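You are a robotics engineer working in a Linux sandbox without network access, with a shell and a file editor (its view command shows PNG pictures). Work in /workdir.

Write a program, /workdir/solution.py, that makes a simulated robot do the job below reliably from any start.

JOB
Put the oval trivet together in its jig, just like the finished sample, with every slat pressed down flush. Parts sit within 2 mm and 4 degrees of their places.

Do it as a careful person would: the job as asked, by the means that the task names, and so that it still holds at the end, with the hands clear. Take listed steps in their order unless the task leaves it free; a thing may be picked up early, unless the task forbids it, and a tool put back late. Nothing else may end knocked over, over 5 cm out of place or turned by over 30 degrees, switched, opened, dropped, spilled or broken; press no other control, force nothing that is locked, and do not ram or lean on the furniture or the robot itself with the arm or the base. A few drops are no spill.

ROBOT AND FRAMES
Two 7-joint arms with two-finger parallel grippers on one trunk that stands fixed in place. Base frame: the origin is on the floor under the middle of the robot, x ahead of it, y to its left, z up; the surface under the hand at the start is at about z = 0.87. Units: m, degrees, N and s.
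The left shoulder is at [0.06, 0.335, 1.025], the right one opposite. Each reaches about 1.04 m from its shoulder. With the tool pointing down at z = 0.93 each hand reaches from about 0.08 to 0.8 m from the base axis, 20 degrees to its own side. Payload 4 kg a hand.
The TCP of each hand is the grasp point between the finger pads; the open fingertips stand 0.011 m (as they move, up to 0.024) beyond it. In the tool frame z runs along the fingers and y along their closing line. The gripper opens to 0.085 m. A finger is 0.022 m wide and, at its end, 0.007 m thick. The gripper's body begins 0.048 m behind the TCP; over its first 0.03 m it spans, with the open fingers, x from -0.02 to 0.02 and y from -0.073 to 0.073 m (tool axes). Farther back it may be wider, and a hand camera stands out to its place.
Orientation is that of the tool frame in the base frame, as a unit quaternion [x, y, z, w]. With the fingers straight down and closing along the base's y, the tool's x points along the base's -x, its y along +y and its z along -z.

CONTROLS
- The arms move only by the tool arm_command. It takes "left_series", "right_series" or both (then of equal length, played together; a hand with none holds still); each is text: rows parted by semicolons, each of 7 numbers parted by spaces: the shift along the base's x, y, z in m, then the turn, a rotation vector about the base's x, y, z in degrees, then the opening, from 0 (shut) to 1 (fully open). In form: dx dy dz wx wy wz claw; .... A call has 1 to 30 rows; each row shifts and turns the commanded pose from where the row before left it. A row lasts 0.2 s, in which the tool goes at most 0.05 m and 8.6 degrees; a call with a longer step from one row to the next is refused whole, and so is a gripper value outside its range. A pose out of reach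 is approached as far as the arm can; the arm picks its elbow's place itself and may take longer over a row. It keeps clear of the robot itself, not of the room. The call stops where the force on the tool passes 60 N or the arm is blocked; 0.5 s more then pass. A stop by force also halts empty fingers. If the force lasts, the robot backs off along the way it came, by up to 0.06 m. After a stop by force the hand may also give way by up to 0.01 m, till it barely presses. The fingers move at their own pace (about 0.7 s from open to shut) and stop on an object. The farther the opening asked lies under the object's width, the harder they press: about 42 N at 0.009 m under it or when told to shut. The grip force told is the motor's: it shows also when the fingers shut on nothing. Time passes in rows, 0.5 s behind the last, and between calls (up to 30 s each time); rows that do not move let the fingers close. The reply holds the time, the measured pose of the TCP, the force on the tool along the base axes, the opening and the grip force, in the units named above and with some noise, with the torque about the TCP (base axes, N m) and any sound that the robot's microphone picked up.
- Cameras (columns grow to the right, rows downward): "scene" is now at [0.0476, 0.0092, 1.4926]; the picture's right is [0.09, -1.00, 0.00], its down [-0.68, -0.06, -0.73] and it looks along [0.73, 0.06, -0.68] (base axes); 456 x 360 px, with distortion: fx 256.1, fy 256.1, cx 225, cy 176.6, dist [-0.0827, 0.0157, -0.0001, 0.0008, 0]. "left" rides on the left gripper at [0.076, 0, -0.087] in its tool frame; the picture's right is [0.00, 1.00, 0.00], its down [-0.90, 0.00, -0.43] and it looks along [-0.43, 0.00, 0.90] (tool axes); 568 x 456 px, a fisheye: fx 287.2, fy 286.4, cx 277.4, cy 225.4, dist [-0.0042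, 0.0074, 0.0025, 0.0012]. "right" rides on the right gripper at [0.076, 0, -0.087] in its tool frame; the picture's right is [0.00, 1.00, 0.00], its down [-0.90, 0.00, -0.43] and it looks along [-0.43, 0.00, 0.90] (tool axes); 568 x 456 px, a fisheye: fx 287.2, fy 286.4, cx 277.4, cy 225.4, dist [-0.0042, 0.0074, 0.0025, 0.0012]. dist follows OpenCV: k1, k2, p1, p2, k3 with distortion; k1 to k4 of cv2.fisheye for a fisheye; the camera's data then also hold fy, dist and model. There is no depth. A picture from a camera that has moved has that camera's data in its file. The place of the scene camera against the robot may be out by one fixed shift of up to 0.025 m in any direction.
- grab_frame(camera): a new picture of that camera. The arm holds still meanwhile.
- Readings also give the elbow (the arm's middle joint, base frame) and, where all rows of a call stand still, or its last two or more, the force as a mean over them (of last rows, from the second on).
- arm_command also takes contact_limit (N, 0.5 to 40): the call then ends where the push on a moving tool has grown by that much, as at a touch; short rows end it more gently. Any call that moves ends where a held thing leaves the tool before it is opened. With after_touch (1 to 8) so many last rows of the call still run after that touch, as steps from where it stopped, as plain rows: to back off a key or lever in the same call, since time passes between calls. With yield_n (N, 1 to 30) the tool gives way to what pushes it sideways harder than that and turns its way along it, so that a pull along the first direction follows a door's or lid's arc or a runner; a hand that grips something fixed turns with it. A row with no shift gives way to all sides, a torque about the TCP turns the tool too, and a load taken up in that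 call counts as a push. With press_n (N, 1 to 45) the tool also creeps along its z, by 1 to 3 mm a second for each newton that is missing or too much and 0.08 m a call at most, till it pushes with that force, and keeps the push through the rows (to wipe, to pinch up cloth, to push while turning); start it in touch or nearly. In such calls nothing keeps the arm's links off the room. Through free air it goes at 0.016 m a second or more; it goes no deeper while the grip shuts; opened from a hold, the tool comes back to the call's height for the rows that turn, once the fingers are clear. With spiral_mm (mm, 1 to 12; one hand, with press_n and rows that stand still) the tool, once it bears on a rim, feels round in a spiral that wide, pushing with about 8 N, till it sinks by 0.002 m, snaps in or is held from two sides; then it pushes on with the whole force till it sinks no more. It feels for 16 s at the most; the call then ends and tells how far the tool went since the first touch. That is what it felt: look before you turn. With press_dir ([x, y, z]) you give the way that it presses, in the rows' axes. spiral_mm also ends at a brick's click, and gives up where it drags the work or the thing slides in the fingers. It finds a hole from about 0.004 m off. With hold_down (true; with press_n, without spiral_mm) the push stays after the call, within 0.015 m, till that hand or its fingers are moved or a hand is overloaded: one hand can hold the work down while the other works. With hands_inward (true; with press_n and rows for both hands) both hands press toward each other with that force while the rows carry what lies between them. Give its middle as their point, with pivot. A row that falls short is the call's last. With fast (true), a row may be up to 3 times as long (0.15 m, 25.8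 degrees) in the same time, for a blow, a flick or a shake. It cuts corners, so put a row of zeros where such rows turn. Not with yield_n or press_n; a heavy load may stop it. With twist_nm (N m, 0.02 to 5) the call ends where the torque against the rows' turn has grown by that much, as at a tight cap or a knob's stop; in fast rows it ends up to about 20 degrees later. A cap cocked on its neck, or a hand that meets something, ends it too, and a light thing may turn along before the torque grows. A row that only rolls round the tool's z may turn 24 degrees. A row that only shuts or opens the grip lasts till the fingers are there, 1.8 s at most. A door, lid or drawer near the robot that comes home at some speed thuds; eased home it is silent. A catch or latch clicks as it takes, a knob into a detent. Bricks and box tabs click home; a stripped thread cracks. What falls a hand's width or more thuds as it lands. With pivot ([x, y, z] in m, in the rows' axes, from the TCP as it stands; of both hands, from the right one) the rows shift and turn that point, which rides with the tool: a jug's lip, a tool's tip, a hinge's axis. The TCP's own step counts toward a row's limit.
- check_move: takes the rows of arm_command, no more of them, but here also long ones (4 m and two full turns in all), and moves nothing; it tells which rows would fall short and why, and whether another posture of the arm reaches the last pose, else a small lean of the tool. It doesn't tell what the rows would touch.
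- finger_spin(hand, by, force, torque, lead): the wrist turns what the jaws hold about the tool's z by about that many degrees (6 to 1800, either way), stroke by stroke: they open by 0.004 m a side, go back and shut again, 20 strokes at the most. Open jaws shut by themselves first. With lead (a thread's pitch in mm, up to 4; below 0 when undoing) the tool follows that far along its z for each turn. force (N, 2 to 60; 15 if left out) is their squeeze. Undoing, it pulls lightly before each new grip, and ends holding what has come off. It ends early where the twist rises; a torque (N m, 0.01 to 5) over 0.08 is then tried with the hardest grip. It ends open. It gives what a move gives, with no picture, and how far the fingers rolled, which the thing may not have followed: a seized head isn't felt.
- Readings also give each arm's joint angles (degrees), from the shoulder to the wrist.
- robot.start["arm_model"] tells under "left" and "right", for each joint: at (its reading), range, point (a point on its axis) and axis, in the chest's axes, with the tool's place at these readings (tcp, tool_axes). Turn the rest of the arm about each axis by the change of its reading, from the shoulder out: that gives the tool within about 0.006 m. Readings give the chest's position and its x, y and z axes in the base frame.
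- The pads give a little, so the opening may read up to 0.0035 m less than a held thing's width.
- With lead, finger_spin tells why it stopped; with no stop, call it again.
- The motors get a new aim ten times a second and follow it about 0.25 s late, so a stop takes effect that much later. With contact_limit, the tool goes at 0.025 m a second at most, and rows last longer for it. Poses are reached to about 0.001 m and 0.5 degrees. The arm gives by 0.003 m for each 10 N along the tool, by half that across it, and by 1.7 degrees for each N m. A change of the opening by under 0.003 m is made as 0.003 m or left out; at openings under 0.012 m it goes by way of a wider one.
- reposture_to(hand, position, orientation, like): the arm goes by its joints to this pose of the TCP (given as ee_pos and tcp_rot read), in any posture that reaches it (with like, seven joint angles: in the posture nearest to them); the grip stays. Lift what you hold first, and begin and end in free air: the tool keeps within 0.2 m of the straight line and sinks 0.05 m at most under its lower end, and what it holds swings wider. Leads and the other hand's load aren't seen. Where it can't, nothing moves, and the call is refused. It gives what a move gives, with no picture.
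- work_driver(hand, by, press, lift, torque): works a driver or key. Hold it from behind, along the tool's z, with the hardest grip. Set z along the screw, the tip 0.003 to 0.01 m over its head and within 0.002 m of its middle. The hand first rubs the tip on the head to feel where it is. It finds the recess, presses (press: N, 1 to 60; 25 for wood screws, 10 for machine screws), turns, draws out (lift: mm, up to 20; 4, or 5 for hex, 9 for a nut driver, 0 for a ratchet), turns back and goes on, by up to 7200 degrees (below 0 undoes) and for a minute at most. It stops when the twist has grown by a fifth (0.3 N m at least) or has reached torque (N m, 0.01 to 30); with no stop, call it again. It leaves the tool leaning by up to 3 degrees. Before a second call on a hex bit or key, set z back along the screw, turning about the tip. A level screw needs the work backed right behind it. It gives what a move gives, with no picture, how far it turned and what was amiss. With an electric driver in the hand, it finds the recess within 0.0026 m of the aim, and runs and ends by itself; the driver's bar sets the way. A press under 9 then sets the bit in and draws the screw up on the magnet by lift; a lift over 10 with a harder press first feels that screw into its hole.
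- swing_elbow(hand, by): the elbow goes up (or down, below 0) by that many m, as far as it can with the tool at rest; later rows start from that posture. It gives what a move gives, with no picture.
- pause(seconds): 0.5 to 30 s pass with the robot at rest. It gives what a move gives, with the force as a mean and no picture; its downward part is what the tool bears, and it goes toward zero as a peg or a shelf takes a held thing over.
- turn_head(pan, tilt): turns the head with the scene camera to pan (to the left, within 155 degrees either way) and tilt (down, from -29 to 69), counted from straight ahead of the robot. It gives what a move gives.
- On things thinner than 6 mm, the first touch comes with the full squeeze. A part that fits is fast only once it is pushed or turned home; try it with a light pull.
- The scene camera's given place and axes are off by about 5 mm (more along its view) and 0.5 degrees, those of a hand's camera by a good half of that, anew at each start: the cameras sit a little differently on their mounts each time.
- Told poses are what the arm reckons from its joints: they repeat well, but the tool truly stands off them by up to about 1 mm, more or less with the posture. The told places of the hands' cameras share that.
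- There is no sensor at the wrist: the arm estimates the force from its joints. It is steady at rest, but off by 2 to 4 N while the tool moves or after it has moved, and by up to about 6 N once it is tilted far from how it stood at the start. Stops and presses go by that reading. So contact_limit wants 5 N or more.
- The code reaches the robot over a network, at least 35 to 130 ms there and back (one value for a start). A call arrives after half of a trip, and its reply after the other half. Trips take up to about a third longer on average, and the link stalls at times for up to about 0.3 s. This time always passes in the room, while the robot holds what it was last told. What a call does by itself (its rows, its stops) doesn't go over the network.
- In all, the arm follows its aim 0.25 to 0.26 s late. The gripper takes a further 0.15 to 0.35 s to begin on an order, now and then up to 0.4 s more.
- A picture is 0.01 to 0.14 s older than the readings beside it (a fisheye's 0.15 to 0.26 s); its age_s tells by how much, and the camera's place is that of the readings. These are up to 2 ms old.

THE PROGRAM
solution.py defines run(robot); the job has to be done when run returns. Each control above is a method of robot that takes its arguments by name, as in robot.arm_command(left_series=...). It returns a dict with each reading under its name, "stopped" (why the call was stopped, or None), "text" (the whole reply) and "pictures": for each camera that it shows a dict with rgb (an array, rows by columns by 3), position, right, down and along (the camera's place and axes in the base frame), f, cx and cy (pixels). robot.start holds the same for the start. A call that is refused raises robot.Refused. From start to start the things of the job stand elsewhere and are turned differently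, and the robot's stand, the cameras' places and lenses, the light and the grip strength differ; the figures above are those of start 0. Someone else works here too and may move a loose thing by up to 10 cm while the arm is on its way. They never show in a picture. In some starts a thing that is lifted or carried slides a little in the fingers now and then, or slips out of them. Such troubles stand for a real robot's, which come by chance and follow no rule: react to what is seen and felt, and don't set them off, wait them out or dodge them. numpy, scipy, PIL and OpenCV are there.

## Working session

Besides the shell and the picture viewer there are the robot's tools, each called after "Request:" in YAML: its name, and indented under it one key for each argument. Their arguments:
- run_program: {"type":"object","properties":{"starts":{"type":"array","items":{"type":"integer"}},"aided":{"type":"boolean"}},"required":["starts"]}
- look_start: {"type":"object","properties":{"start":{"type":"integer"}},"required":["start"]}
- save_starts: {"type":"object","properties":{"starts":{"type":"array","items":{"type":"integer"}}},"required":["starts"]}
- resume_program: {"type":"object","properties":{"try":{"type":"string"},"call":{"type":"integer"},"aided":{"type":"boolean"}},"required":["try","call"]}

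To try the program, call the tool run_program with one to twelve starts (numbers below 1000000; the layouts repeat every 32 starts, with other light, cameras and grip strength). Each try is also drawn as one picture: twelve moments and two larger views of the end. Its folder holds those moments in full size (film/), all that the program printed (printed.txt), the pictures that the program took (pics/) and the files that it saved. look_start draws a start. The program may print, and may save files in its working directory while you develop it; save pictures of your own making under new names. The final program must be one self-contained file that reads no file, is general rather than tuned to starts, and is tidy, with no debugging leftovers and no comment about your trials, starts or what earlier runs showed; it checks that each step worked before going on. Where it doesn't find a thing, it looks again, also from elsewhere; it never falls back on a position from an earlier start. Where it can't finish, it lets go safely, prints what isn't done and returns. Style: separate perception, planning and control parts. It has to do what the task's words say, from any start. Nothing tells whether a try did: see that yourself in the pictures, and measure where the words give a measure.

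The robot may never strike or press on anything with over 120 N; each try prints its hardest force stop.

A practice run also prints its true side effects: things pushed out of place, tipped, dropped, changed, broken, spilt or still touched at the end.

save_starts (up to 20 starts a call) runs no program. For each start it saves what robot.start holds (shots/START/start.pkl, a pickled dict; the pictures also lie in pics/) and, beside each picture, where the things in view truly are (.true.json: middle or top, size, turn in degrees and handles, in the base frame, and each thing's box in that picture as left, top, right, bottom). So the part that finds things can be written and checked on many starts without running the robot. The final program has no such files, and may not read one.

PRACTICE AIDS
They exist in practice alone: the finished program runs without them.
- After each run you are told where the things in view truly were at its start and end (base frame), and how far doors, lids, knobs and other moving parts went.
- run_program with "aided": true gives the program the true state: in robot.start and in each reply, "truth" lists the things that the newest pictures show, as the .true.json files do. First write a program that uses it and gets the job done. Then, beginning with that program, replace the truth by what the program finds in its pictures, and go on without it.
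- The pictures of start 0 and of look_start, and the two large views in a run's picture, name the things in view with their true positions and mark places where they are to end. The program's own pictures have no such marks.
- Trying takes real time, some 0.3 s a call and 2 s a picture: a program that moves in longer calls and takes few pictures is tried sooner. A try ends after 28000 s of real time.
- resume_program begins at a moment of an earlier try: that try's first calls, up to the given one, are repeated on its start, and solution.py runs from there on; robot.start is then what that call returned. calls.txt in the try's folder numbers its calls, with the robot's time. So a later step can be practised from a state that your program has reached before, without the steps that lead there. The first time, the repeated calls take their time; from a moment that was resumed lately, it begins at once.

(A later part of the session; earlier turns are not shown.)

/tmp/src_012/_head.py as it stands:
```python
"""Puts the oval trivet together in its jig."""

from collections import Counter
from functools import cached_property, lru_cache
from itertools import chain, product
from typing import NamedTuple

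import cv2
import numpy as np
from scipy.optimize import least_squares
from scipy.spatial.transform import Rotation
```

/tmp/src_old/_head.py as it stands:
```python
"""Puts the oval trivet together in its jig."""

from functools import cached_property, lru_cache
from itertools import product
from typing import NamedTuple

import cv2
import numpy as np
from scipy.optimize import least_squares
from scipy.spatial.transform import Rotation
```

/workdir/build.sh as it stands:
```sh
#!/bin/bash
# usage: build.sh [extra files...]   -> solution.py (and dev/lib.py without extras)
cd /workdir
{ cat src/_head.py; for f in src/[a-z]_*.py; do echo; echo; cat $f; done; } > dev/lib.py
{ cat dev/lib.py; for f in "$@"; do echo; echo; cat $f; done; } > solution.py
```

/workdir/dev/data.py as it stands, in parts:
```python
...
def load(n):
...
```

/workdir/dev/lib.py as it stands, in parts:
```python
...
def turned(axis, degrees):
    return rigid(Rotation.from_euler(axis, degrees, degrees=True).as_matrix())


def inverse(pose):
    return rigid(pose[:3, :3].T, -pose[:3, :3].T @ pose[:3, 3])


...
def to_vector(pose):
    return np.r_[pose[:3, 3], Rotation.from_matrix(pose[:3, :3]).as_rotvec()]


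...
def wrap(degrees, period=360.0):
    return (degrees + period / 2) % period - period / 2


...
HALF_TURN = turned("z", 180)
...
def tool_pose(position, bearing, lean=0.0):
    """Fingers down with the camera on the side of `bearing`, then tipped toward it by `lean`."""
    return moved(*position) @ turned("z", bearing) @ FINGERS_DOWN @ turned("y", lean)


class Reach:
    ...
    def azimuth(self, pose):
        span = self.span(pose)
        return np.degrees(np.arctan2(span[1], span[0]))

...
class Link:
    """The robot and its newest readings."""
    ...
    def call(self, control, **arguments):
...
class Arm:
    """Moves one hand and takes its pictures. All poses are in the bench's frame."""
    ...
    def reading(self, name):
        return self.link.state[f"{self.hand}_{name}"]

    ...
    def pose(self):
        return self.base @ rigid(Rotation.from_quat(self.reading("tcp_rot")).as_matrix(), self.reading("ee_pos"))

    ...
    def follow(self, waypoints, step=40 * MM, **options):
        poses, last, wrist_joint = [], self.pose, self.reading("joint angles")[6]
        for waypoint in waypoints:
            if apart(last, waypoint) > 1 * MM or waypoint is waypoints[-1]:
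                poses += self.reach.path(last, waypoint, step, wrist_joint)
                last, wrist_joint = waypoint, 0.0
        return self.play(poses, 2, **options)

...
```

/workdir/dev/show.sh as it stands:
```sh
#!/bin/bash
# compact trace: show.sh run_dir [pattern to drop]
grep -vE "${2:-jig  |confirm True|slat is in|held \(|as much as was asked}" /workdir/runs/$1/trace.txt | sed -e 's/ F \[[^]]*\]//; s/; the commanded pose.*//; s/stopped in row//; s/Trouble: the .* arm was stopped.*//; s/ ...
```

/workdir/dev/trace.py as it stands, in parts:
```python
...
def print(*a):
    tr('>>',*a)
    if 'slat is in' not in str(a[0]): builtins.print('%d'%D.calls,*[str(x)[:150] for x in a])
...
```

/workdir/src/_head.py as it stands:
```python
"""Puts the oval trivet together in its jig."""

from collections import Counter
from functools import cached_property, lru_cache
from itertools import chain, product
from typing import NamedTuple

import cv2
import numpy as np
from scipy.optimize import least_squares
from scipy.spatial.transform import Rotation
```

```bash
cd /workdir; dev/show.sh 015_start4 | cut -c1-700; echo; dev/show.sh 015_start7 | cut -c1-700
```

```text
 ELBOW right [148.2 -472.9 1411.1]; jig [659.8 -49.9 890.0 0.0 0.0 -0.1] [-0.7 0.1 0.6 -0.3 0.2 -0.1] [0.8 0.8 1.4 0.1 0.2 -0.1]; survey [660.1 280.1] False gone [] new ['long maple [683.0 255.0 891.0] h90 q0', 'long maple [787.0 254.0 891.0] h90 q0', 'purpleheart [631.0 255.0 891.0] h90 q0', 'shor; swing right [153.0 -449.9 1417.0]; ELBOW right [206.0 -466.0 1395.0]; swing right [208.9 -445.9 1401.1]; survey [659.5 -379.9] False gone [] new ['long walnut [665.0 -229.0 891.0] h-0 q0', 'cherry [665.0 -481.0 892.0] h-0 q0', 'padauk [665.0 -355.0 891.0] h-0 q0', 'long wal;
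55 == short maple right t -17 l 25 r 0 op 26 c 0.8 from [578.2 255.4 891.0] to 0; lined [-0.1 -0.4 -0.2 0.0 0.1 0.1]; lined [-0.7 -0.2 0.6 -0.1 -0.2 -0.2]; p 12: [0.4 -0.1 6.0 -0.7 -0.0]; p 24: [0.3 -0.0 2.7 -0.8 0.0]; p 9: 1.4; p 26: 1.3; p 9: 5.8; p 18: 0.1; p 26: 0.0;
86 == long maple left t 17 l 25 r 0 op 26 c 0.9 from [682.7 254.8 891.1] to 1; lined [-0.1 0.1 0.0 0.0 -0.3 -0.1]; lined [0.1 0.0 0.0 -0.0 0.0 -0.3]; p 12: [-0.1 -0.1 0.9 0.1 0.1]; p 24: [0.0 -0.2 0.5 -0.1 -0.0]; p 9: 0.3; p 26: 0.1; p 9: 0.6; p 26: 0.3;
118 == purpleheart left t 17 l 25 r 0 op 26 c 0.9 from [630.7 254.9 891.1] to 2; STOP 8 (left hand): the held thing left the tool; >>; survey [630.7 254.2] True gone [] new ['purpleheart [631.0 254.0 892.0] h90 q0'] missing [];
139 == purpleheart left t 17 l 25 r 0 op 26 c 0.9 from [630.7 254.2 892.2] to 2; lined [0.3 -0.0 0.3 -0.1 -0.0 0.2]; lined [-0.3 0.0 0.2 0.0 0.3 0.1]; p 12: [0.1 -0.4 0.9 -0.6 -0.0]; p 24: [0.1 -0.3 0.6 -0.7 0.2]; p 9: 0.4; p 26: 0.0; p 9: 0.5; p 26: 0.5;
168 == long maple left t -17 l 25 r 6 op 26 c 1.6 from [786.9 254.3 891.0] to 3; lined [0.1 -0.3 0.1 -0.0 0.3 -0.1]; lined [0.1 0.2 -0.4 0.0 0.1 0.1]; p 12: [0.2 -0.4 5.4 -0.5 -0.0]; p 24: [0.1 -0.3 3.5 -0.8 -0.0]; p 9: 6.3; p 18: 0.3; p 26: 0.3; p 9: 0.2; p 26: 0.1;
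197 == short maple left t -17 l 25 r 12 op 26 c 3.0 from [805.4 155.4 891.0] to 4; lined [0.0 0.4 -0.0 -0.1 -0.0 -0.1]; lined [-0.4 -0.4 0.1 -0.2 0.1 0.1]; p 12: [-0.1 -0.0 6.1 -0.3 -0.1]; p 24: [-0.1 -0.0 0.2 -0.5 -0.1]; p 9: 1.3; p 26: 0.2; p 9: 0.4; p 26: 0.3;
227 == padauk right t 17 l 35 r 0 op 26 c 0.4 from [664.8 -355.0 891.0] to 5; lined [1.1 -0.4 0.3 -0.1 0.1 -0.0]; lined [-0.4 0.2 -0.3 -0.1 0.0 -0.0]; p 12: [-0.1 0.0 14.2 -1.1 -0.1]; p 24: [1.5 0.1 3.6 -1.8 -0.1]; p 9: 1.5; p 18: 1.5; p 26: 1.4; p 9: 0.5; p 26: 0.2;
257 == long walnut right t 17 l 35 r 0 op 26 c 0.3 from [665.1 -228.9 891.0] to 6; lined [0.1 -0.0 -0.7 0.1 -0.2 0.3]; lined [-0.2 -0.2 0.5 0.0 -0.1 -0.0]; p 12: [1.3 -0.2 13.2 -0.1 -0.0]; p 24: [1.7 0.0 9.9 -1.0 0.1]; p S2: [0.4 -0.4 7.9 -0.1 0.4]; p 12: [0.3 -0.5 7.8 0.2 0.5]; p 24: [0.3 -0.6 7.0 -0.6 0.5]; p S2: [0.2 -0.5 6.9 0.0 0.1]; p 12: [0.2 -0.5 6.9 0.3 0.2]; p 24: [0.3 -0.6 6.4 -0.2 0.2]; p 9: 10.0; p 18: 1.2; p 26: 0.1; p 9: 0.1; p 26: 0.1;
298 == long walnut right t 17 l 35 r 0 op 26 c 0.5 from [664.8 -439.1 891.0] to 7; lined [0.2 -0.4 -0.6 -0.2 -0.1 -0.3]; lined [-0.1 0.2 -0.6 -0.1 -0.1 -0.2]; p 12: [1.0 0.6 7.6 0.5 -0.0]; p 24: [1.0 0.6 0.3 -1.7 0.0]; p 9: 0.6; p 26: 0.3; p 9: 0.2; p 26: -0.0;
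328 == cherry right t 17 l 35 r 0 op 26 c 0.4 from [665.0 -312.9 891.0] to 8; lined [0.2 -0.1 -0.3 0.0 -0.0 0.0]; lined [-0.4 -0.2 0.4 0.0 -0.0 0.1]; p 12: [0.9 0.2 13.8 -0.1 -0.3]; p 24: [0.9 -0.0 8.8 -1.1 -0.1]; p S2: [1.0 -0.2 5.2 3.6 -0.1]; p 12: [1.0 -0.2 5.0 3.8 0.0]; p 24: [1.1 -0.2 4.8 4.0 0.5]; p S2: [0.9 -0.3 5.2 6.5 0.9]; p 12: [0.8 -0.3 5.2 6.9 0.5]; p 24: [0.9 -0.3 5.0 6.7 0.7]; p 9: 0.8; p 26: 0.6; p 9: 0.6; p 26: -0.2;
364 == cherry right t 17 l 35 r 0 op 26 c 0.5 from [664.9 -481.3 891.6] to 9; lined [0.9 -0.4 0.2 -0.1 0.1 0.1]; lined [-0.2 0.1 -0.4 -0.1 0.1 0.0]; p 12: [1.1 0.2 11.6 -0.1 0.1]; p 24: [1.4 0.5 9.5 -1.0 0.1]; p S2: [1.0 -0.1 5.7 4.8 0.1]; p 12: [1.0 0.1 5.5 4.9 0.0]; p 24: [1.3 0.2 5.0 3.8 0.1]; p S2: [1.4 0.3 5.0 3.9 -0.8]; p 12: [1.6 0.2 4.9 3.8 -0.3]; p 24: [1.0 0.4 2.1 1.6 -0.3]; p 9: 0.5; p 26: 0.3; p 9: 0.6; p 26: -0.1;
400 == short walnut right t 17 l 35 r 0 op 26 c 0.3 from [665.2 -270.9 891.0] to 10; lined [0.3 -0.1 -0.1 0.1 -0.0 0.0]; lined [0.5 0.2 0.0 0.0 -0.1 -0.1]; p 12: [0.5 0.6 15.6 -0.6 -0.0]; p 24: [0.6 0.2 9.2 -1.1 -0.2]; p S2: [1.5 -0.2 4.3 0.4 -0.3]; p 12: [1.7 -0.2 4.1 0.5 -0.4]; p 24: [1.9 0.1 3.0 -0.1 -0.2]; p 9: 2.3; p 18: 1.9; p 26: 1.8; p 34: 1.9; p 42: 1.9; p 9: -0.1; p 26: -0.2; p 9: -0.3; p 26: -0.4;
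439 == short walnut right t 17 l 35 r 0 op 26 c 0.5 from [664.9 -397.1 891.0] to 11; lined [0.0 0.5 0.1 -0.1 0.1 -0.0]; lined [0.2 -0.4 0.3 -0.0 0.1 -0.1]; p 12: [0.7 -0.1 9.5 -0.4 0.3]; p 24: [1.5 0.3 5.7 -1.1 0.4]; p S2: [2.1 -0.1 3.4 0.2 0.9]; p 12: [2.1 -0.1 3.1 0.5 1.1]; p 24: [1.3 0.2 1.3 -0.4 1.0]; p 9: 1.3; p 26: 0.9; p 9: 0.4; p 26: -0.0;
472 == check; p 9: -0.3; p 26: -0.4; p 9: -0.2; p 26: -0.3; p 9: 0.3; p 26: -0.0; p 9: -0.1; p 26: -0.2; p 9: -0.0; p 26: -0.1; p 9: -0.1; p 26: -0.1; p 9: 0.1; p 26: 0.0; p 9: 0.0; p 26: -0.2; p 9: 0.1; p 26: -0.1; p 9: 0.1; p 26: -0.0; p 9: 0.2; p 26: 0.1; p 9: -0.1; p 26: -0.3; p 9: 0.1; p 26: 0.0; p 9: 0.3; p 26: 0.1; checked True; >> The trivet is together.;

 jig [610.7 -50.1 890.0 0.0 0.0 -0.3] [2.2 -2.0 -2.9 0.2 0.2 -0.3] [-1.3 1.0 1.8 -0.1 0.1 0.0]; survey [612.2 279.9] False gone [] new ['long maple [691.0 363.0 891.0] h78 q0', 'purpleheart [539.0 311.0 891.0] h80 q0', 'short maple [642.0 293.0 891.0] h80 q0', 'sho; swing right [162.0 -423.0 1422.0]; swing right [179.0 -373.9 1426.0]; survey [609.2 -380.1] False gone [] new ['long walnut [617.0 -229.0 891.0] h180 q0', 'padauk [616.0 -355.0 891.0] h-0 q0', 'cherry [615.0 -481.0 891.0] h-0 q0', 'long wa;
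55 == short maple left t 17 l 25 r 0 op 26 c 0.9 from [488.0 320.2 891.0] to 0; swing left [156.1 431.0 1421.9]; lined [-0.2 -0.2 -0.1 0.2 -0.2 0.1]; lined [0.2 0.0 -0.3 0.1 0.3 0.0]; p 12: [0.1 0.2 5.2 -0.4 0.1]; p 24: [0.2 0.5 0.2 -0.7 -0.1]; p 9: 0.6; p 26: 0.4; p 9: 0.3; p 26: 0.1;
88 == long maple left t -17 l 25 r 0 op 26 c 0.6 from [690.7 363.0 891.0] to 1; lined [-0.4 0.0 -0.5 -0.1 0.3 0.3]; lined [-0.0 -0.4 -0.2 -0.2 -0.0 -0.3]; p 12: [0.3 -0.1 5.6 -0.3 0.2]; p 24: [-0.0 -0.4 4.9 0.2 0.1]; p S2: [-1.0 -0.9 1.7 0.3 -0.1]; p 12: [-0.9 -0.9 1.4 0.5 0.0]; p 24: [-0.4 -0.5 -0.4 0.8 0.3]; p 9: 0.4; p 26: 0.3; p 9: 0.3; p 26: 0.2;
122 == purpleheart left t 17 l 25 r 0 op 26 c 0.9 from [539.2 311.5 891.0] to 2; lined [0.3 0.5 0.3 0.2 0.2 0.0]; lined [0.1 -0.6 0.7 0.3 -0.0 0.1]; p 12: [0.2 -0.4 4.1 -0.5 -0.2]; p 24: [0.2 -0.5 -1.9 0.0 0.0]; p 9: 0.4; p 26: 0.3; p 9: 0.1; p 26: -0.0;
151 == long maple left t 17 l 25 r 0 op 26 c 0.8 from [590.9 302.2 891.9] to 3; lined [1.0 -0.1 -0.3 -0.1 -0.0 -0.2]; lined [0.7 -0.1 -0.7 -0.1 0.1 0.0]; p 12: [0.3 -0.1 3.2 -0.4 0.4]; p 24: [0.6 -0.1 -0.1 -0.2 0.5]; p 9: 0.5; p 26: 0.3; p 9: 0.2; p 26: 0.1;
181 == short maple left t 17 l 15 r 0 op 26 c 0.7 from [642.1 293.0 891.0] to 4; lined [0.2 0.1 -0.4 -0.3 0.3 -0.1]; lined [0.0 -0.7 0.6 0.0 0.3 0.2]; p 12: [-0.4 -0.0 4.2 0.0 0.2]; p 24: [-0.4 -0.1 -0.9 -0.6 0.3]; p 9: 1.1; p 26: 0.8; p 9: 0.7; p 26: 0.4;
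210 == padauk right t 17 l 35 r 0 op 26 c 0.4 from [616.0 -355.0 891.1] to 5; lined [-0.1 -0.1 -0.1 -0.2 0.1 -0.3]; lined [-0.1 0.2 -0.2 0.1 0.2 -0.2]; p 12: [1.0 0.0 10.5 0.6 0.3]; p 24: [0.0 -0.5 3.0 0.4 0.3]; p 9: 1.9; p 18: 1.9; p 26: 1.8; p 34: 1.4; p 9: 1.5; p 18: 1.4; p 26: 1.2;
242 == long walnut right t 17 l 35 r 0 op 26 c 0.3 from [616.6 -228.8 891.1] to 6; lined [-0.2 0.6 0.8 -0.1 -0.0 -0.1]; lined [-0.7 -0.2 0.1 -0.1 -0.0 0.0]; p 12: [1.9 -0.3 8.1 -0.1 -0.0]; p 24: [2.4 -0.3 5.0 -1.1 0.1]; p S2: [1.9 -0.5 4.8 -0.3 0.3]; p 12: [2.0 -0.4 4.8 -0.3 0.1]; p 24: [1.9 -0.4 4.6 -0.0 0.4]; p S2: [1.9 -0.8 4.5 2.6 0.8]; p 12: [1.8 -0.9 4.6 3.2 0.7]; p 24: [1.8 -0.8 4.6 3.4 0.7]; p 9: 2.9; p 18: 2.8; p 26: 2.7; p 34: 2.8; p 42: 2.7; p 9: 11.6; p 18: 11.4; p 9: 11.2; p 18: 1.5; p 26: 1.1; p 9: 1.4; p 26: 1.2;
293 == long walnut right t 17 l 35 r 0 op 26 c 0.5 from [615.3 -439.4 891.1] to 7; lined [0.5 0.2 -0.1 0.1 0.0 0.1]; lined [-0.5 0.2 -0.1 -0.0 -0.0 -0.2]; p 12: [1.1 0.3 7.0 1.4 -0.1]; p 24: [1.4 0.6 4.1 0.8 -0.1]; p 9: 2.9; p 18: 2.8; p 26: 2.8; p 34: 2.7; p 42: 2.6; p 9: 3.1; p 18: 1.0; p 26: 1.0; p 9: 1.3; p 26: 1.2;
332 == cherry right t 17 l 35 r 0 op 26 c 0.4 from [616.4 -312.8 891.1] to 8; lined [-0.2 0.2 0.3 0.1 -0.0 0.0]; lined [0.1 0.2 -0.1 0.1 -0.1 -0.0]; p 12: [0.8 -0.1 8.9 0.0 -0.3]; p 24: [1.6 -0.3 5.1 -0.7 -0.1]; p S2: [1.4 -0.9 3.2 0.0 0.3]; p 12: [1.4 -0.9 3.2 0.0 0.3]; p 24: [1.5 -0.8 2.8 -0.5 0.3]; p 9: 2.3; p 18: 1.3; p 26: 1.2; p 9: 1.5; p 18: 1.3; p 26: 1.2;
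367 == cherry right t 17 l 35 r 0 op 26 c 0.6 from [615.1 -481.3 891.1] to 9; lined [0.2 0.5 -0.1 0.1 -0.0 -0.4]; lined [0.3 -0.1 0.2 -0.3 0.0 0.1]; p 12: [0.4 0.1 13.9 0.0 0.1]; p 24: [1.2 0.3 3.9 -0.1 0.2]; p 9: 2.5; p 18: 2.5; p 26: 2.4; p 34: 2.3; STOP 7 (right hand): the arm was blocked; p 42: 2.6; p 9: 12.1; p 18: 1.2; p 26: 1.1; p 9: 1.5; p 26: 1.4;
403 == short walnut right t 17 l 35 r 0 op 26 c 0.3 from [616.4 -270.5 892.5] to 10; lined [-0.4 -0.0 -0.1 -0.0 0.2 -0.2]; lined [-0.3 -0.0 -0.4 -0.1 0.2 0.0]; p 12: [0.9 0.9 16.7 -1.0 -0.4]; p 24: [0.7 0.9 10.5 -1.4 -0.7]; p S2: [1.3 -1.1 5.8 1.6 1.6]; p 12: [1.3 -1.2 5.7 1.7 2.1]; p 24: [1.5 -1.3 5.3 1.7 2.2]; p S2: [1.5 -1.3 5.1 2.1 2.9]; p 12: [1.5 -1.3 5.0 2.3 2.6]; p 24: [1.6 -1.3 4.7 2.2 2.9]; p 9: 4.1; p 18: 3.6; p 9: 12.3; p 18: 1.4; p 26: 1.4; p 9: 1.7; p 18: 1.5; p 26: 1.5;
444 == short walnut right t 17 l 35 r 0 op 26 c 0.5 from [615.5 -397.4 891.8] to 11; lined [-0.1 -0.3 0.1 -0.0 0.2 0.1]; lined [0.2 0.1 0.1 -0.1 -0.4 0.2]; p 12: [1.1 -0.0 16.5 -1.0 0.2]; p 24: [1.1 0.1 10.0 -1.3 0.4]; p S2: [1.6 -0.1 3.1 -0.6 -0.0]; p 12: [1.6 -0.2 3.2 -0.6 -0.0]; p 24: [1.8 -0.1 1.7 -1.3 0.0]; p 9: 2.5; p 18: 2.2; p 26: 2.0; p 34: 1.3; p 9: 1.7; p 18: 1.2; p 26: 1.2;
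479 == check; p 9: 1.5; p 26: 1.2; p 9: 1.3; p 26: 1.0; p 9: 1.4; p 26: 1.2; p 9: 1.3; p 26: 1.2; p 9: 1.1; p 26: 1.0; p 9: 1.2; p 26: 1.1; p 9: 1.3; p 26: 1.1; p 9: 1.3; p 26: 1.2; p 9: 1.3; p 26: 1.2; p 9: 1.2; p 26: 1.1; p 9: 1.3; p 26: 1.1; p 9: 1.3; p 26: 1.2; p 9: 1.2; p 26: 1.1; p 9: 1.4; p 26: 1.1; checked True; >> The trivet is together.;
```

```bash
cd /workdir; cp -r src /tmp/src_015; cat > dev/x6.py <<'EOF'
np.set_printoptions(precision=1,suppress=True,linewidth=170,floatmode='fixed')
def pv(T): v=to_vector(T); return np.r_[v[:3]*1000,np.degrees(v[3:])]
def joints(self,pose):
    span=self.span(pose); d=np.linalg.norm(span); u,f=self.upper_arm,self.forearm
    elbow=np.degrees(np.arccos(np.clip((d*d-u*u-f*f)/(2*u*f),-1,1)))
    sh=np.degrees(np.arccos(span[2]/d)-np.arccos(np.clip((d*d+u*u-f*f)/(2*u*d),-1,1)))
    az=self.azimuth(pose)
    R=(inverse(turned('z',az)@turned('y',sh+elbow))@pose@HALF_TURN)[:3,:3]
    a,b,c=Rotation.from_matrix(R).as_euler('ZYZ',degrees=True)
    if abs(a)>100: a,b,c=wrap(a+180),-b,wrap(c+180)
    return np.array([-self.side*az,sh,0,elbow,self.side*a,b,self.side*c])
def run(robot):
    link=Link(robot); arms={h:Arm(link,h) for h in ('right','left')}
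    def hop(arm,pose,full=False):
        like=joints(arm.reach,pose); t0=link.state['clock']; q0=np.array(arm.reading('joint angles'))
        try: r=link.call('reposture_to',hand=arm.hand,position=list(map(float,pose[:3,3])),orientation=list(map(float,Rotation.from_matrix(pose[:3,:3]).as_quat())),like=list(map(float,like)))
        except Mishap as e: print('REF',e); return
        q=np.array(arm.reading('joint angles'))
        print(arm.hand[0],'%.1fs'%(link.state['clock']-t0),'dq %.0f'%np.abs(q-q0).max(),'q',q.round(),'q-like',(q-like).round(),'err',pv(inverse(pose)@arm.pose),r['stopped'])
        if full: print(r['text'][:500])
    def cart(arm,pose):
        t0=link.state['clock']; s=arm.follow([pose]); q=np.array(arm.reading('joint angles'))
        print(' cart',arm.hand[0],'%.1fs'%(link.state['clock']-t0),'q-like',(q-joints(arm.reach,pose)).round(),'elbow',np.array(arm.reading('elbow'))*1000,s)
    for a in arms.values(): print(a.reading('joint angles'))
    for a in arms.values(): hop(a,tool_pose((0.47,a.reach.side*0.4,1.1),0,5),a.hand=='left')
    a=arms['right']
    P=[tool_pose((0.5,-0.4,1.0),0,35),tool_pose((0.5,-0.39,1.0),0,35),tool_pose((0.52,-0.25,1.0),0,35),tool_pose((0.52,-0.1,1.0),0,35),tool_pose((0.45,0.1,1.0),90,25),tool_pose((0.45,0.1,1.0),-80,25),tool_pose((0.5,-0.4,1.0),0,35)]
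    for p in P: hop(a,p)
    for p in P[2:]+P[2:]: cart(a,p)
    hop(a,P[0])
    print(robot.check_move(right_series='0 0.3 0 0 0 0 1; 0.5 0 0 0 0 0 1')['text'][:600])
EOF
./build.sh dev/x6.py
```

```text
(no output)
```

Request:
run_program:
  starts: [3]

```text
start 3: the program ran to its end; ended at 93 s after 21 calls; force stops 0; side effects: none; picture: runs/016_start3/film.png
truly, at the start (base frame, m): short maple trivet slat middle [0.427, 0.226, 0.891], turned -81.0 degrees; purpleheart trivet slat middle [0.478, 0.234, 0.891], turned -81.0 degrees; long maple trivet slat middle [0.53, 0.242, 0.891], turned -81.0 degrees; short maple trivet slat middle [0.581, 0.25, 0.891], turned -81.0 degrees; long maple trivet slat middle [0.632, 0.258, 0.891], turned -81.0 degrees; long walnut trivet slat middle [0.561, -0.277, 0.891], turned -1.0 degrees; short walnut trivet slat middle [0.648, -0.317, 0.891], turned 178.0 degrees; cherry trivet slat middle [0.56, -0.361, 0.891], turned -1.0 degrees; padauk trivet slat middle [0.56, -0.403, 0.891], turned -1.0 degrees; short walnut trivet slat middle [0.559, -0.445, 0.891], turned -1.0 degrees; long walnut trivet slat middle [0.559, -0.487, 0.891], turned -1.0 degrees; cherry trivet slat middle [0.558, -0.529, 0.891], turned -1.0 degrees; first trivet parts board middle [0.53, 0.242, 0.877], turned -81.0 degrees; trivet jig middle [0.56, -0.1, 0.884], turned -90.0 degrees; second trivet parts board middle [0.56, -0.403, 0.877], turned -91.0 degrees; finished sample middle [0.803, -0.063, 0.99], turned -90.0 degrees
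truly, at the end (base frame, m): short maple trivet slat middle [0.427, 0.226, 0.891], turned -81.0 degrees; purpleheart trivet slat middle [0.478, 0.234, 0.891], turned -81.0 degrees; long maple trivet slat middle [0.53, 0.242, 0.891], turned -81.0 degrees; short maple trivet slat middle [0.581, 0.25, 0.891], turned -81.0 degrees; long maple trivet slat middle [0.632, 0.258, 0.891], turned -81.0 degrees; long walnut trivet slat middle [0.561, -0.277, 0.891], turned -1.0 degrees; short walnut trivet slat middle [0.648, -0.317, 0.891], turned 178.0 degrees; cherry trivet slat middle [0.56, -0.361, 0.891], turned -1.0 degrees; padauk trivet slat middle [0.56, -0.403, 0.891], turned -1.0 degrees; short walnut trivet slat middle [0.559, -0.445, 0.891], turned -1.0 degrees; long walnut trivet slat middle [0.559, -0.487, 0.891], turned -1.0 degrees; cherry trivet slat middle [0.558, -0.529, 0.891], turned -1.0 degrees; second trivet parts board middle [0.56, -0.403, 0.877], turned -91.0 degrees; first trivet parts board middle [0.53, 0.242, 0.877], turned -81.0 degrees; wooden mallet middle [0.598, -0.61, 0.89], turned -88.0 degrees; trivet jig middle [0.56, -0.1, 0.884], turned -90.0 degrees
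489, 1.438]
right_ee_pos: [0.4702, -0.4001, 1.1003]
right_tcp_rot: [0.999, 0.003, 0.044, 0.001]
right_ft_force: [0.5, -1.0, 2.0]
right_ft_torque: [0.13, 0.07, 0.0]
right_opening: 0.0852
right_finger_force: 0.
r 3.7s dq 59 q [-15.0   3.0   0.0 124.0 -27.0  20.0  38.0] q-like [ 1.0  0.0  0.0 -1.0 -0.0  0.0  0.0] err [ 0.1  0.0 -0.4  0.1  0.2 -0.1] None
r 1.0s dq 4 q [-13.0   3.0   0.0 125.0 -24.0  20.0  34.0] q-like [ 0.0  0.0  0.0 -1.0 -0.0  0.0  0.0] err [ 0.5  0.3 -0.5  0.1  0.2 -0.1] None
r 4.3s dq 71 q [ 18.0   6.0   2.0 121.0  25.0  21.0 -37.0] q-like [ 2.0  1.0  2.0 -1.0 -1.0  0.0  0.0] err [-0.3  0.0  0.0 -0.1 -0.1  0.1] None
r 2.4s dq 31 q [ 40.0  14.0   2.0 110.0  40.0  33.0 -68.0] q-like [ 1.0  1.0  2.0 -1.0 -2.0 -0.0  2.0] err [-0.3 -0.4  0.5  0.0 -0.1 -0.1] None
r 7.4s dq 132 q [ 38.0  28.0   0.0  83.0 -24.0  55.0  64.0] q-like [-0.0  1.0  0.0 -1.0  0.0  1.0 -0.0] err [ 0.3  0.3 -0.5 -0.2 -0.2  0.0] None
r 10.6s dq 195 q [  57.0   58.0    2.0   27.0   17.0  113.0 -132.0] q-like [-0.0  1.0  2.0 -3.0 -1.0  1.0  1.0] err [ 0.7  0.0  0.4 -0.1 -0.2  0.1] None
r 9.2s dq 168 q [-17.0   3.0  -2.0 124.0 -25.0  20.0  36.0] q-like [-2.0  0.0 -2.0 -1.0  1.0 -0.0 -2.0] err [-0.4  0.1 -0.5 -0.1  0.2  0.2] None
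 cart r 2.3s q-like [21.0  1.0 24.0 -0.0 -9.0 -1.0  9.0] elbow [  98.9 -308.2 1442.9] None
 cart r 2.0s q-like [ 18.0   1.0  23.0  -0.0 -12.0  -3.0  11.0] elbow [ 123.0 -241.1 1431.0] None
 cart r 4.0s q-like [-18.0   4.0 -29.0  -2.0  20.0  -3.0 -15.0] elbow [ 265.9 -262.0 1384.9] None
 cart r 5.8s q-like [  6.0   2.0  31.0  -2.0 -23.0   1.0   9.0] elbow [ 228.9  -12.0 1242.2] None
 cart r 5.1s q-like [19.0  0.0 18.0 -0.0 -1.0  0.0  1.0] elbow [  82.0 -335.1 1444.9] None
 cart r 2.3s q-like [ 33.0   1.0  37.0   0.0 -13.0  -1.0  13.0] elbow [  96.0 -298.1 1443.0] None
 cart r 2.0s q-like [ 29.0   2.0  37.0  -0.0 -20.0  -5.0  19.0] elbow [ 111.0 -221.0 1428.0] None
 cart r 3.9s q-like [-11.0   2.0 -17.0  -1.0  10.0  -2.0  -7.0] elbow [ 247.2 -243.9 1392.0] None
 cart r 5.8s q-like [  8.0   3.0  40.0  -1.0 -31.0   1.0  11.0] elbow [ 219.0   -3.8 1239.1] None
 cart r 5.2s q-like [34.0  0.0 34.0  0.0 -3.0  1.0  3.0] elbow [  84.0 -328.9 1444.9] None
r 2.1s dq 27 q [ -8.0   3.0   7.0 125.0 -26.0  20.0  37.0] q-like [ 7.0  0.0  7.0 -0.0  1.0  0.0 -1.0] err [-0.2  0.2 -0.4 -0.1 -0.2 -0.0] None
right hand would fall short: row 2 (row 2: joint 4 at its end (1 is at the shoulder); short by 0.101 m and 0.0 degrees; no clear posture reaches the last pose from here)
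```

```bash
cd /workdir; head -8 runs/016_start3/printed.txt | cut -c1-250
dev/show.sh 015_start9 | cut -c1-900 | head -24
```

```text
[122.0, -29.6, 72.4, 91.2, 28.3, 97.6, 131.9]
[6.7, 19.1, -30.7, 77.7, 9.6, 85.8, 143.3]
r 6.8s dq 130 q [-8.0 10.0  3.0 85.0 -2.0 80.0 12.0] q-like [ 3.0  0.0  3.0 -1.0 -1.0  0.0  0.0] err [ 0.4 -0.1 -0.3 -0.1  0.0 -0.2] None
l 7.5s dq 133 q [-10.0  10.0   0.0  85.0  -1.0  80.0  10.0] q-like [-0.0  0.0  0.0 -0.0  0.0  0.0  1.0] err [-0.2  0.3  0.1  0.2 -0.2 -0.1] None
clock: 14.3
left_ee_pos: [0.4698, 0.3997, 1.0999]
left_tcp_rot: [0.999, 0.001, 0.042, -0.002]
left_ft_force: [-0.5, 0.2, 0.4]
 ELBOW right [142.0 -516.9 1393.1]; jig [659.8 0.3 890.0 0.0 0.0 0.1] [-2.7 -1.0 0.5 0.1 -0.4 0.0] [-2.4 0.4 0.5 0.1 0.2 -0.2]; survey [659.2 330.3] False gone [] new ['long maple [664.0 305.0 891.0] h90 q0', 'purpleheart [612.0 305.0 891.0] h90 q0', 'long maple [768.0 305.0 891.0] h90 q0', 'shor; swing right [155.0 -445.8 1418.0]; swing right [212.0 -420.9 1407.1]; survey [660.3 -329.7] False gone [] new ['long walnut [665.0 -178.0 891.0] h0 q0', 'padauk [665.0 -305.0 891.0] h0 q0', 'cherry [665.0 -431.0 891.0] h0 q0', 'cherry [665;
55 == short maple left t -17 l 35 r 0 op 26 c 0.8 from [716.4 304.9 891.0] to 0; lined [-0.5 -0.5 -0.0 -0.3 -0.0 -0.2]; lined [-0.0 -0.4 0.0 -0.2 0.0 0.2]; p 12: [0.1 -0.1 6.2 -0.5 -0.1]; p 24: [-0.1 -0.1 3.4 -0.9 -0.1]; p 9: 5.6; p 18: 5.5; p 9: 1.6; p 18: 1.6; p 26: 1.5; p 34: 1.4; p 9: 3.0; p 18: 0.4; p 26: 0.1;
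95 == long maple left t 17 l 25 r 6 op 26 c 0.6 from [768.3 305.2 891.0] to 1; lined [-0.2 -0.2 -0.3 0.2 0.3 -0.3]; lined [0.4 0.4 -0.1 -0.5 0.3 -0.1]; p 12: [0.0 0.0 4.0 0.2 0.2]; p 24: [0.4 0.2 0.6 0.0 0.2]; p 9: 0.0; p 26: -0.0; p 9: 0.3; p 26: 0.1;
127 == purpleheart left t 17 l 25 r 0 op 26 c 0.9 from [612.2 304.8 891.0] to 2; STOP 6 (left hand): the held thing left the tool; >>; survey [612.6 304.8] True gone [] new ['purpleheart [612.0 308.0 891.0] h90 q0'] missing [];
147 == purpleheart left t 17 l 25 r 0 op 26 c 0.9 from [612.4 307.5 891.1] to 2; lined [0.2 0.4 0.0 0.2 0.2 0.0]; lined [0.0 -0.3 -0.1 -0.2 0.0 0.0]; p 12: [0.1 -0.0 6.7 -0.4 -0.0]; p 24: [-0.4 -0.2 0.0 -0.3 0.1]; p 9: 0.2; p 26: -0.0; p 9: 0.2; p 26: 0.1;
175 == long maple left t 17 l 25 r 0 op 26 c 0.9 from [664.4 305.1 891.1] to 3; lined [-0.2 -0.3 0.0 0.1 0.2 -0.3]; lined [0.4 -0.2 -0.1 0.3 -0.1 0.1]; p 12: [0.3 -0.0 5.3 0.6 0.1]; p 24: [0.6 0.1 0.5 0.6 -0.0]; p 9: 0.2; p 26: 0.0; p 9: 0.2; p 26: 0.0;
205 == short maple left t 17 l 15 r 0 op 26 c 0.6 from [531.1 313.1 891.0] to 4; lined [-0.7 0.1 0.3 0.2 0.2 0.1]; lined [0.6 -0.1 0.6 0.1 -0.0 -0.1]; p 12: [-0.1 0.2 1.7 0.7 0.2]; p 24: [-0.4 0.1 0.0 0.3 0.2]; p 9: 0.0; p 26: -0.1; p 9: 0.1; p 26: -0.1;
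235 == padauk right t 17 l 35 r 0 op 26 c 0.4 from [664.9 -304.7 891.0] to 5; swing right [159.0 -426.9 1422.1]; lined [-0.4 0.5 -0.3 0.1 0.1 0.2]; lined [0.1 0.7 0.3 -0.1 0.2 -0.0]; p 12: [1.6 0.8 9.8 -1.2 -0.3]; p 24: [1.8 -0.0 0.7 -2.8 -0.2]; p 9: 1.2; p 26: 0.4; p 9: 0.3; p 26: 0.2;
269 == long walnut right t 17 l 35 r 0 op 26 c 0.3 from [664.7 -178.5 891.0] to 6; lined [-0.2 -0.2 0.1 -0.0 -0.1 0.1]; lined [-0.0 0.1 -0.6 -0.1 0.1 -0.1]; p 12: [0.6 0.5 12.0 -0.2 -0.2]; p 24: [1.6 0.5 3.7 -0.8 -0.2]; p 9: 2.1; p 18: 2.0; p 26: 1.9; p 34: 1.8; STOP 7 (right hand): the arm was blocked; p 42: 2.2; p 9: 10.8; p 18: 0.5; p 26: 0.4; p 9: 0.6; p 26: 0.4;
307 == long walnut right t 17 l 35 r 0 op 26 c 0.5 from [665.2 -388.9 891.0] to 7; lined [-0.0 0.2 -0.9 -0.1 -0.1 0.1]; lined [0.5 0.4 0.7 0.5 -0.1 0.2]; p 12: [1.1 0.3 11.0 -0.4 -0.0]; p 24: [1.6 0.4 9.1 -1.1 0.1]; p S2: [1.5 0.2 3.6 2.0 0.3]; p 12: [1.4 0.3 3.2 1.5 0.1]; p 24: [1.4 0.3 2.6 0.8 0.1]; p 9: 2.0; p 18: 1.2; p 26: 0.6; p 9: 0.9; p 26: 0.3;
343 == cherry right t 17 l 35 r 0 op 26 c 0.4 from [664.7 -262.6 891.0] to 8; lined [-0.6 -0.2 0.2 -0.1 -0.0 0.1]; lined [-0.3 -0.1 0.2 -0.1 0.4 0.1]; p 12: [0.7 -0.4 10.3 1.1 0.1]; p 24: [1.4 -0.2 4.3 1.1 0.1]; p 9: 2.5; p 18: 1.6; p 26: 1.3; p 9: 0.5; p 26: 0.4;
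373 == cherry right t 17 l 35 r 0 op 26 c 0.5 from [665.3 -430.9 891.0] to 9; STOP 5 (right hand): the held thing left the tool; >>; swing right [219.0 -448.1 1396.0]; survey [665.4 -430.9] True gone [] new ['cherry [664.0 -430.0 891.0] h0 q0'] missing [];
393 == cherry right t 17 l 35 r 0 op 26 c 0.5 from [663.7 -430.4 891.1] to 9; STOP 7 (right hand): the held thing left the tool; >>; swing right [219.0 -446.1 1396.9]; survey [664.0 -430.8] True gone [] new ['cherry [675.0 -480.0 876.0] h1 q3'] missing [];
415 == short walnut right t 17 l 35 r 0 op 26 c 0.4 from [664.8 -346.5 891.0] to 10; lined [-0.6 -0.2 -0.0 0.2 -0.0 0.3]; lined [-0.6 -0.3 0.2 0.3 0.1 0.2]; p 12: [1.2 0.5 9.0 -1.3 -0.0]; p 24: [1.5 -0.1 -1.8 -3.5 0.1]; p 9: 0.7; p 26: 0.5; p 9: 0.3; p 26: -0.1;
446 == short walnut right t 17 l 35 r 18 op 26 c 1.8 from [804.1 -191.4 891.0] to 11; lined [0.1 -0.7 -0.2 0.0 -0.1 0.2]; lined [0.1 -0.2 0.1 0.0 -0.2 -0.2]; p 12: [0.7 0.3 11.3 -0.5 0.4]; p 24: [1.1 0.1 0.5 -1.4 -0.0]; p 9: 1.8; p 18: 1.4; p 26: 0.7; p 9: 1.1; p 26: 0.5;
477 == cherry right t -17 l 25 r 0 op 38 c 4.4 from [675.1 -479.6 876.3] to [499.8 0.0 876.0]; swing right [242.0 -449.9 1385.0]; survey [675.1 -479.6] True gone [] new ['cherry [675.0 -480.0 877.0] h1 q3'] missing [];
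495 == cherry right t -17 l 35 r 0 op 38 c 4.8 from [674.8 -479.5 877.0] to [499.8 0.0 876.0]; swing right [240.8 -446.0 1386.0]; ELBOW right [241.1 -454.9 1383.9]; swing right [241.1 -454.9 1383.9]; survey [674.8 -479.5] True gone [] new ['cherry [675.0 -480.0 876.0] h1 q3'] missing [];
514 == cherry right t -17 l 15 r 0 op 38 c 4.9 from [674.9 -479.5 876.5] to [499.8 0.0 876.0]; ELBOW right [237.9 -459.0 1384.0]; swing right [237.9 -458.0 1384.1]; survey [674.9 -479.5] True gone [] new ['cherry [675.0 -480.0 877.0] h1 q3'] missing [];
532 == cherry right t -51 l 25 r 0 op 38 c 4.9 from [674.7 -479.6 876.9] to [499.8 0.0 876.0]; swing right [145.8 -426.1 1424.8]; swing right [239.0 -439.0 1390.1]; ELBOW right [233.8 -468.1 1382.0]; swing right [233.8 -468.1 1382.0]; survey [674.7 -479.6] True gone [] new ['cherry [675.0 -480.0 877.0] h1 q3'] missing [];
550 == cherry right t 17 l 25 r 0 op 38 c 5.3 from [674.7 -479.6 876.9] to [499.8 0.0 876.0]; swing right [138.9 -435.1 1424.9]; ELBOW right [232.2 -473.0 1380.9]; swing right [249.0 -432.8 1386.0]; survey [674.7 -479.6] True gone [] new ['cherry [674.0 -469.0 877.0] h1 q3'] missing [];
569 == cherry right t -17 l 45 r 0 op 38 c 5.3 from [673.8 -469.4 876.7] to [499.8 0.0 876.0]; ELBOW right [211.0 -487.0 1385.0]; ELBOW right [217.0 -511.8 1370.1]; swing right [230.2 -470.0 1384.0]; ELBOW right [113.1 -462.9 1420.9]; swing right [123.0 -397.0 1435.0]; ELBOW right [224.8 -481.8 1380.9]; swing right [232.0 -459.9 1386.0]; survey [673.8 -469.4] True gone [] new ['cherry [674.0 -469.0 877.0] h1 q3'] missing [];
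589 == cherry right t -51 l 35 r 0 op 38 c 5.4 from [673.8 -469.4 876.9] to [499.8 0.0 876.0]; swing right [140.0 -427.0 1426.1]; ELBOW right [214.0 -454.1 1395.9]; swing right [227.1 -417.0 1401.0]; survey [673.8 -469.4] True gone [] new ['cherry [674.0 -469.0 877.0] h1 q3'] missing [];
606 == cherry right t -51 l 15 r 0 op 38 c 5.5 from [673.8 -469.3 876.8] to [499.8 0.0 876.0]; survey [673.8 -469.3] True gone [] new ['cherry [674.0 -469.0 877.0] h1 q3'] missing [];
621 == cherry right t 51 l 25 r 0 op 38 c 5.6 from [673.9 -469.3 876.9] to [499.8 0.0 876.0]; SHORT [718.4 -468.6 922.0] [2.4 3.2 -4.4 -0.6 -0.0 -0.0] slack 145 [-14.3, 39.6, 1.5, 77.0, -11.3, 40.2, 23.8]; >> Trouble: the right arm fell short of its pose.; swing right [243.9 -433.2 1389.1]; survey [673.9 -469.3] True gone [] new ['cherry [674.0 -469.0 877.0] h-179 q1'] missing [];
```

```bash
cd /workdir; python3 - <<'EOF'
import pickle
L=pickle.load(open('runs/015_start9/log.pkl','rb'))
import os
P=sorted(os.listdir('runs/015_start9/pics'))
print(len(L),len(P),P[:6])
for i,l in enumerate(L):
    if 400<l['call']<500: print(i,l['call'],l['hand'],l['pose'][:3,3].round(3))
l=[l for l in L if 470<l['call']<490][0]
for t in l['truth']:
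    if 'slat' not in t['name'] or 'cherry' in t['name']: print(t)
EOF
cat dev/mont.py
```

```text
406 824 ['000_left.json', '000_left.png', '000_right.json', '000_right.png', '000_scene.json', '000_scene.png']
64 406 right [ 0.625 -0.429  1.199]
65 408 right [ 0.604 -0.345  1.129]
66 410 right [ 0.675 -0.345  1.14 ]
67 412 right [ 0.675 -0.516  1.138]
68 415 right [ 0.555 -0.514  1.139]
69 417 right [ 0.685 -0.347  1.073]
70 423 right [ 0.68  -0.101  1.09 ]
71 425 right [ 0.679 -0.102  1.074]
72 448 right [ 0.767 -0.219  1.066]
73 454 right [0.679 0.104 1.09 ]
74 456 right [0.68  0.103 1.074]
75 479 right [ 0.681 -0.479  1.05 ]
76 486 right [ 0.586 -0.479  1.209]
77 488 right [ 0.573 -0.39   1.14 ]
78 490 right [ 0.685 -0.393  1.139]
79 492 right [ 0.686 -0.564  1.139]
80 495 right [ 0.565 -0.564  1.139]
81 497 right [ 0.663 -0.478  1.055]
{'name': 'cherry trivet slat', 'centre': [0.66, -0.068, 0.902], 'size': [0.168, 0.012, 0.024], 'yaw': 0.0, 'tilt': 0, 'foot_top_z': [0.89, 0.915]}
{'name': 'cherry trivet slat', 'centre': [0.675, -0.48, 0.876], 'size': [0.168, 0.012, 0.024], 'yaw': 1.0, 'tilt': 90, 'foot_top_z': [0.87, 0.882]}
{'name': 'wooden mallet', 'centre': [0.698, -0.51, 0.89], 'size': [0.11, 0.3, 0.052], 'yaw': -88.0, 'tilt': 4, 'foot_top_z': [0.855, 0.926]}
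{'name': 'second trivet parts board', 'centre': [0.665, -0.305, 0.877], 'size': [0.28, 0.28, 0.015], 'yaw': -90.0, 'tilt': 0, 'foot_top_z': [0.87, 0.885]}
{'name': 'first trivet parts board', 'centre': [0.665, 0.305, 0.877], 'size': [0.28, 0.28, 0.015], 'yaw': -90.0, 'tilt': 0, 'foot_top_z': [0.87, 0.885]}
{'name': 'standing dowel', 'centre': [0.96, -0.38, 0.923], 'moves': 'slides', 'axis': [0.0, 0.0, -1.0], 'now': 0.0, 'shut_open': [0.0, 0.021]}
import sys, cv2, numpy as np
out, cols, sc = sys.argv[1], int(sys.argv[2]), float(sys.argv[3])
ims=[cv2.imread(f) for f in sys.argv[4:]]
ims=[cv2.resize(i,None,fx=sc,fy=sc,interpolation=cv2.INTER_CUBIC if sc>1 else cv2.INTER_AREA) for i in ims]
h=max(i.shape[0] for i in ims); w=max(i.shape[1] for i in ims)
rows=(len(ims)+cols-1)//cols
m=np.zeros((rows*h,cols*w,3),np.uint8)
for k,i in enumerate(ims):
    m[k//cols*h:k//cols*h+i.shape[0],k%cols*w:k%cols*w+i.shape[1]]=i
cv2.imwrite(out,m)
```

```bash
cd /workdir; ls runs/015_start9/pics | grep png | sed -n '72,86p' | tr '\n' ' '; P=runs/015_start9/pics; python3 dev/mont.py v/a.png 2 1.2 $P/$(ls $P | grep png | sed -n 79p) $P/$(ls $P | grep png | sed -n 80p)
```

```text
1132_right.png 1134_right.png 1136_right.png 1139_right.png 1142_right.png 1149_right.png 1151_right.png 1153_right.png 1155_right.png 1158_right.png 1161_right.png 1168_right.png 1170_right.png 1172_right.png 1174_right.png 
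```

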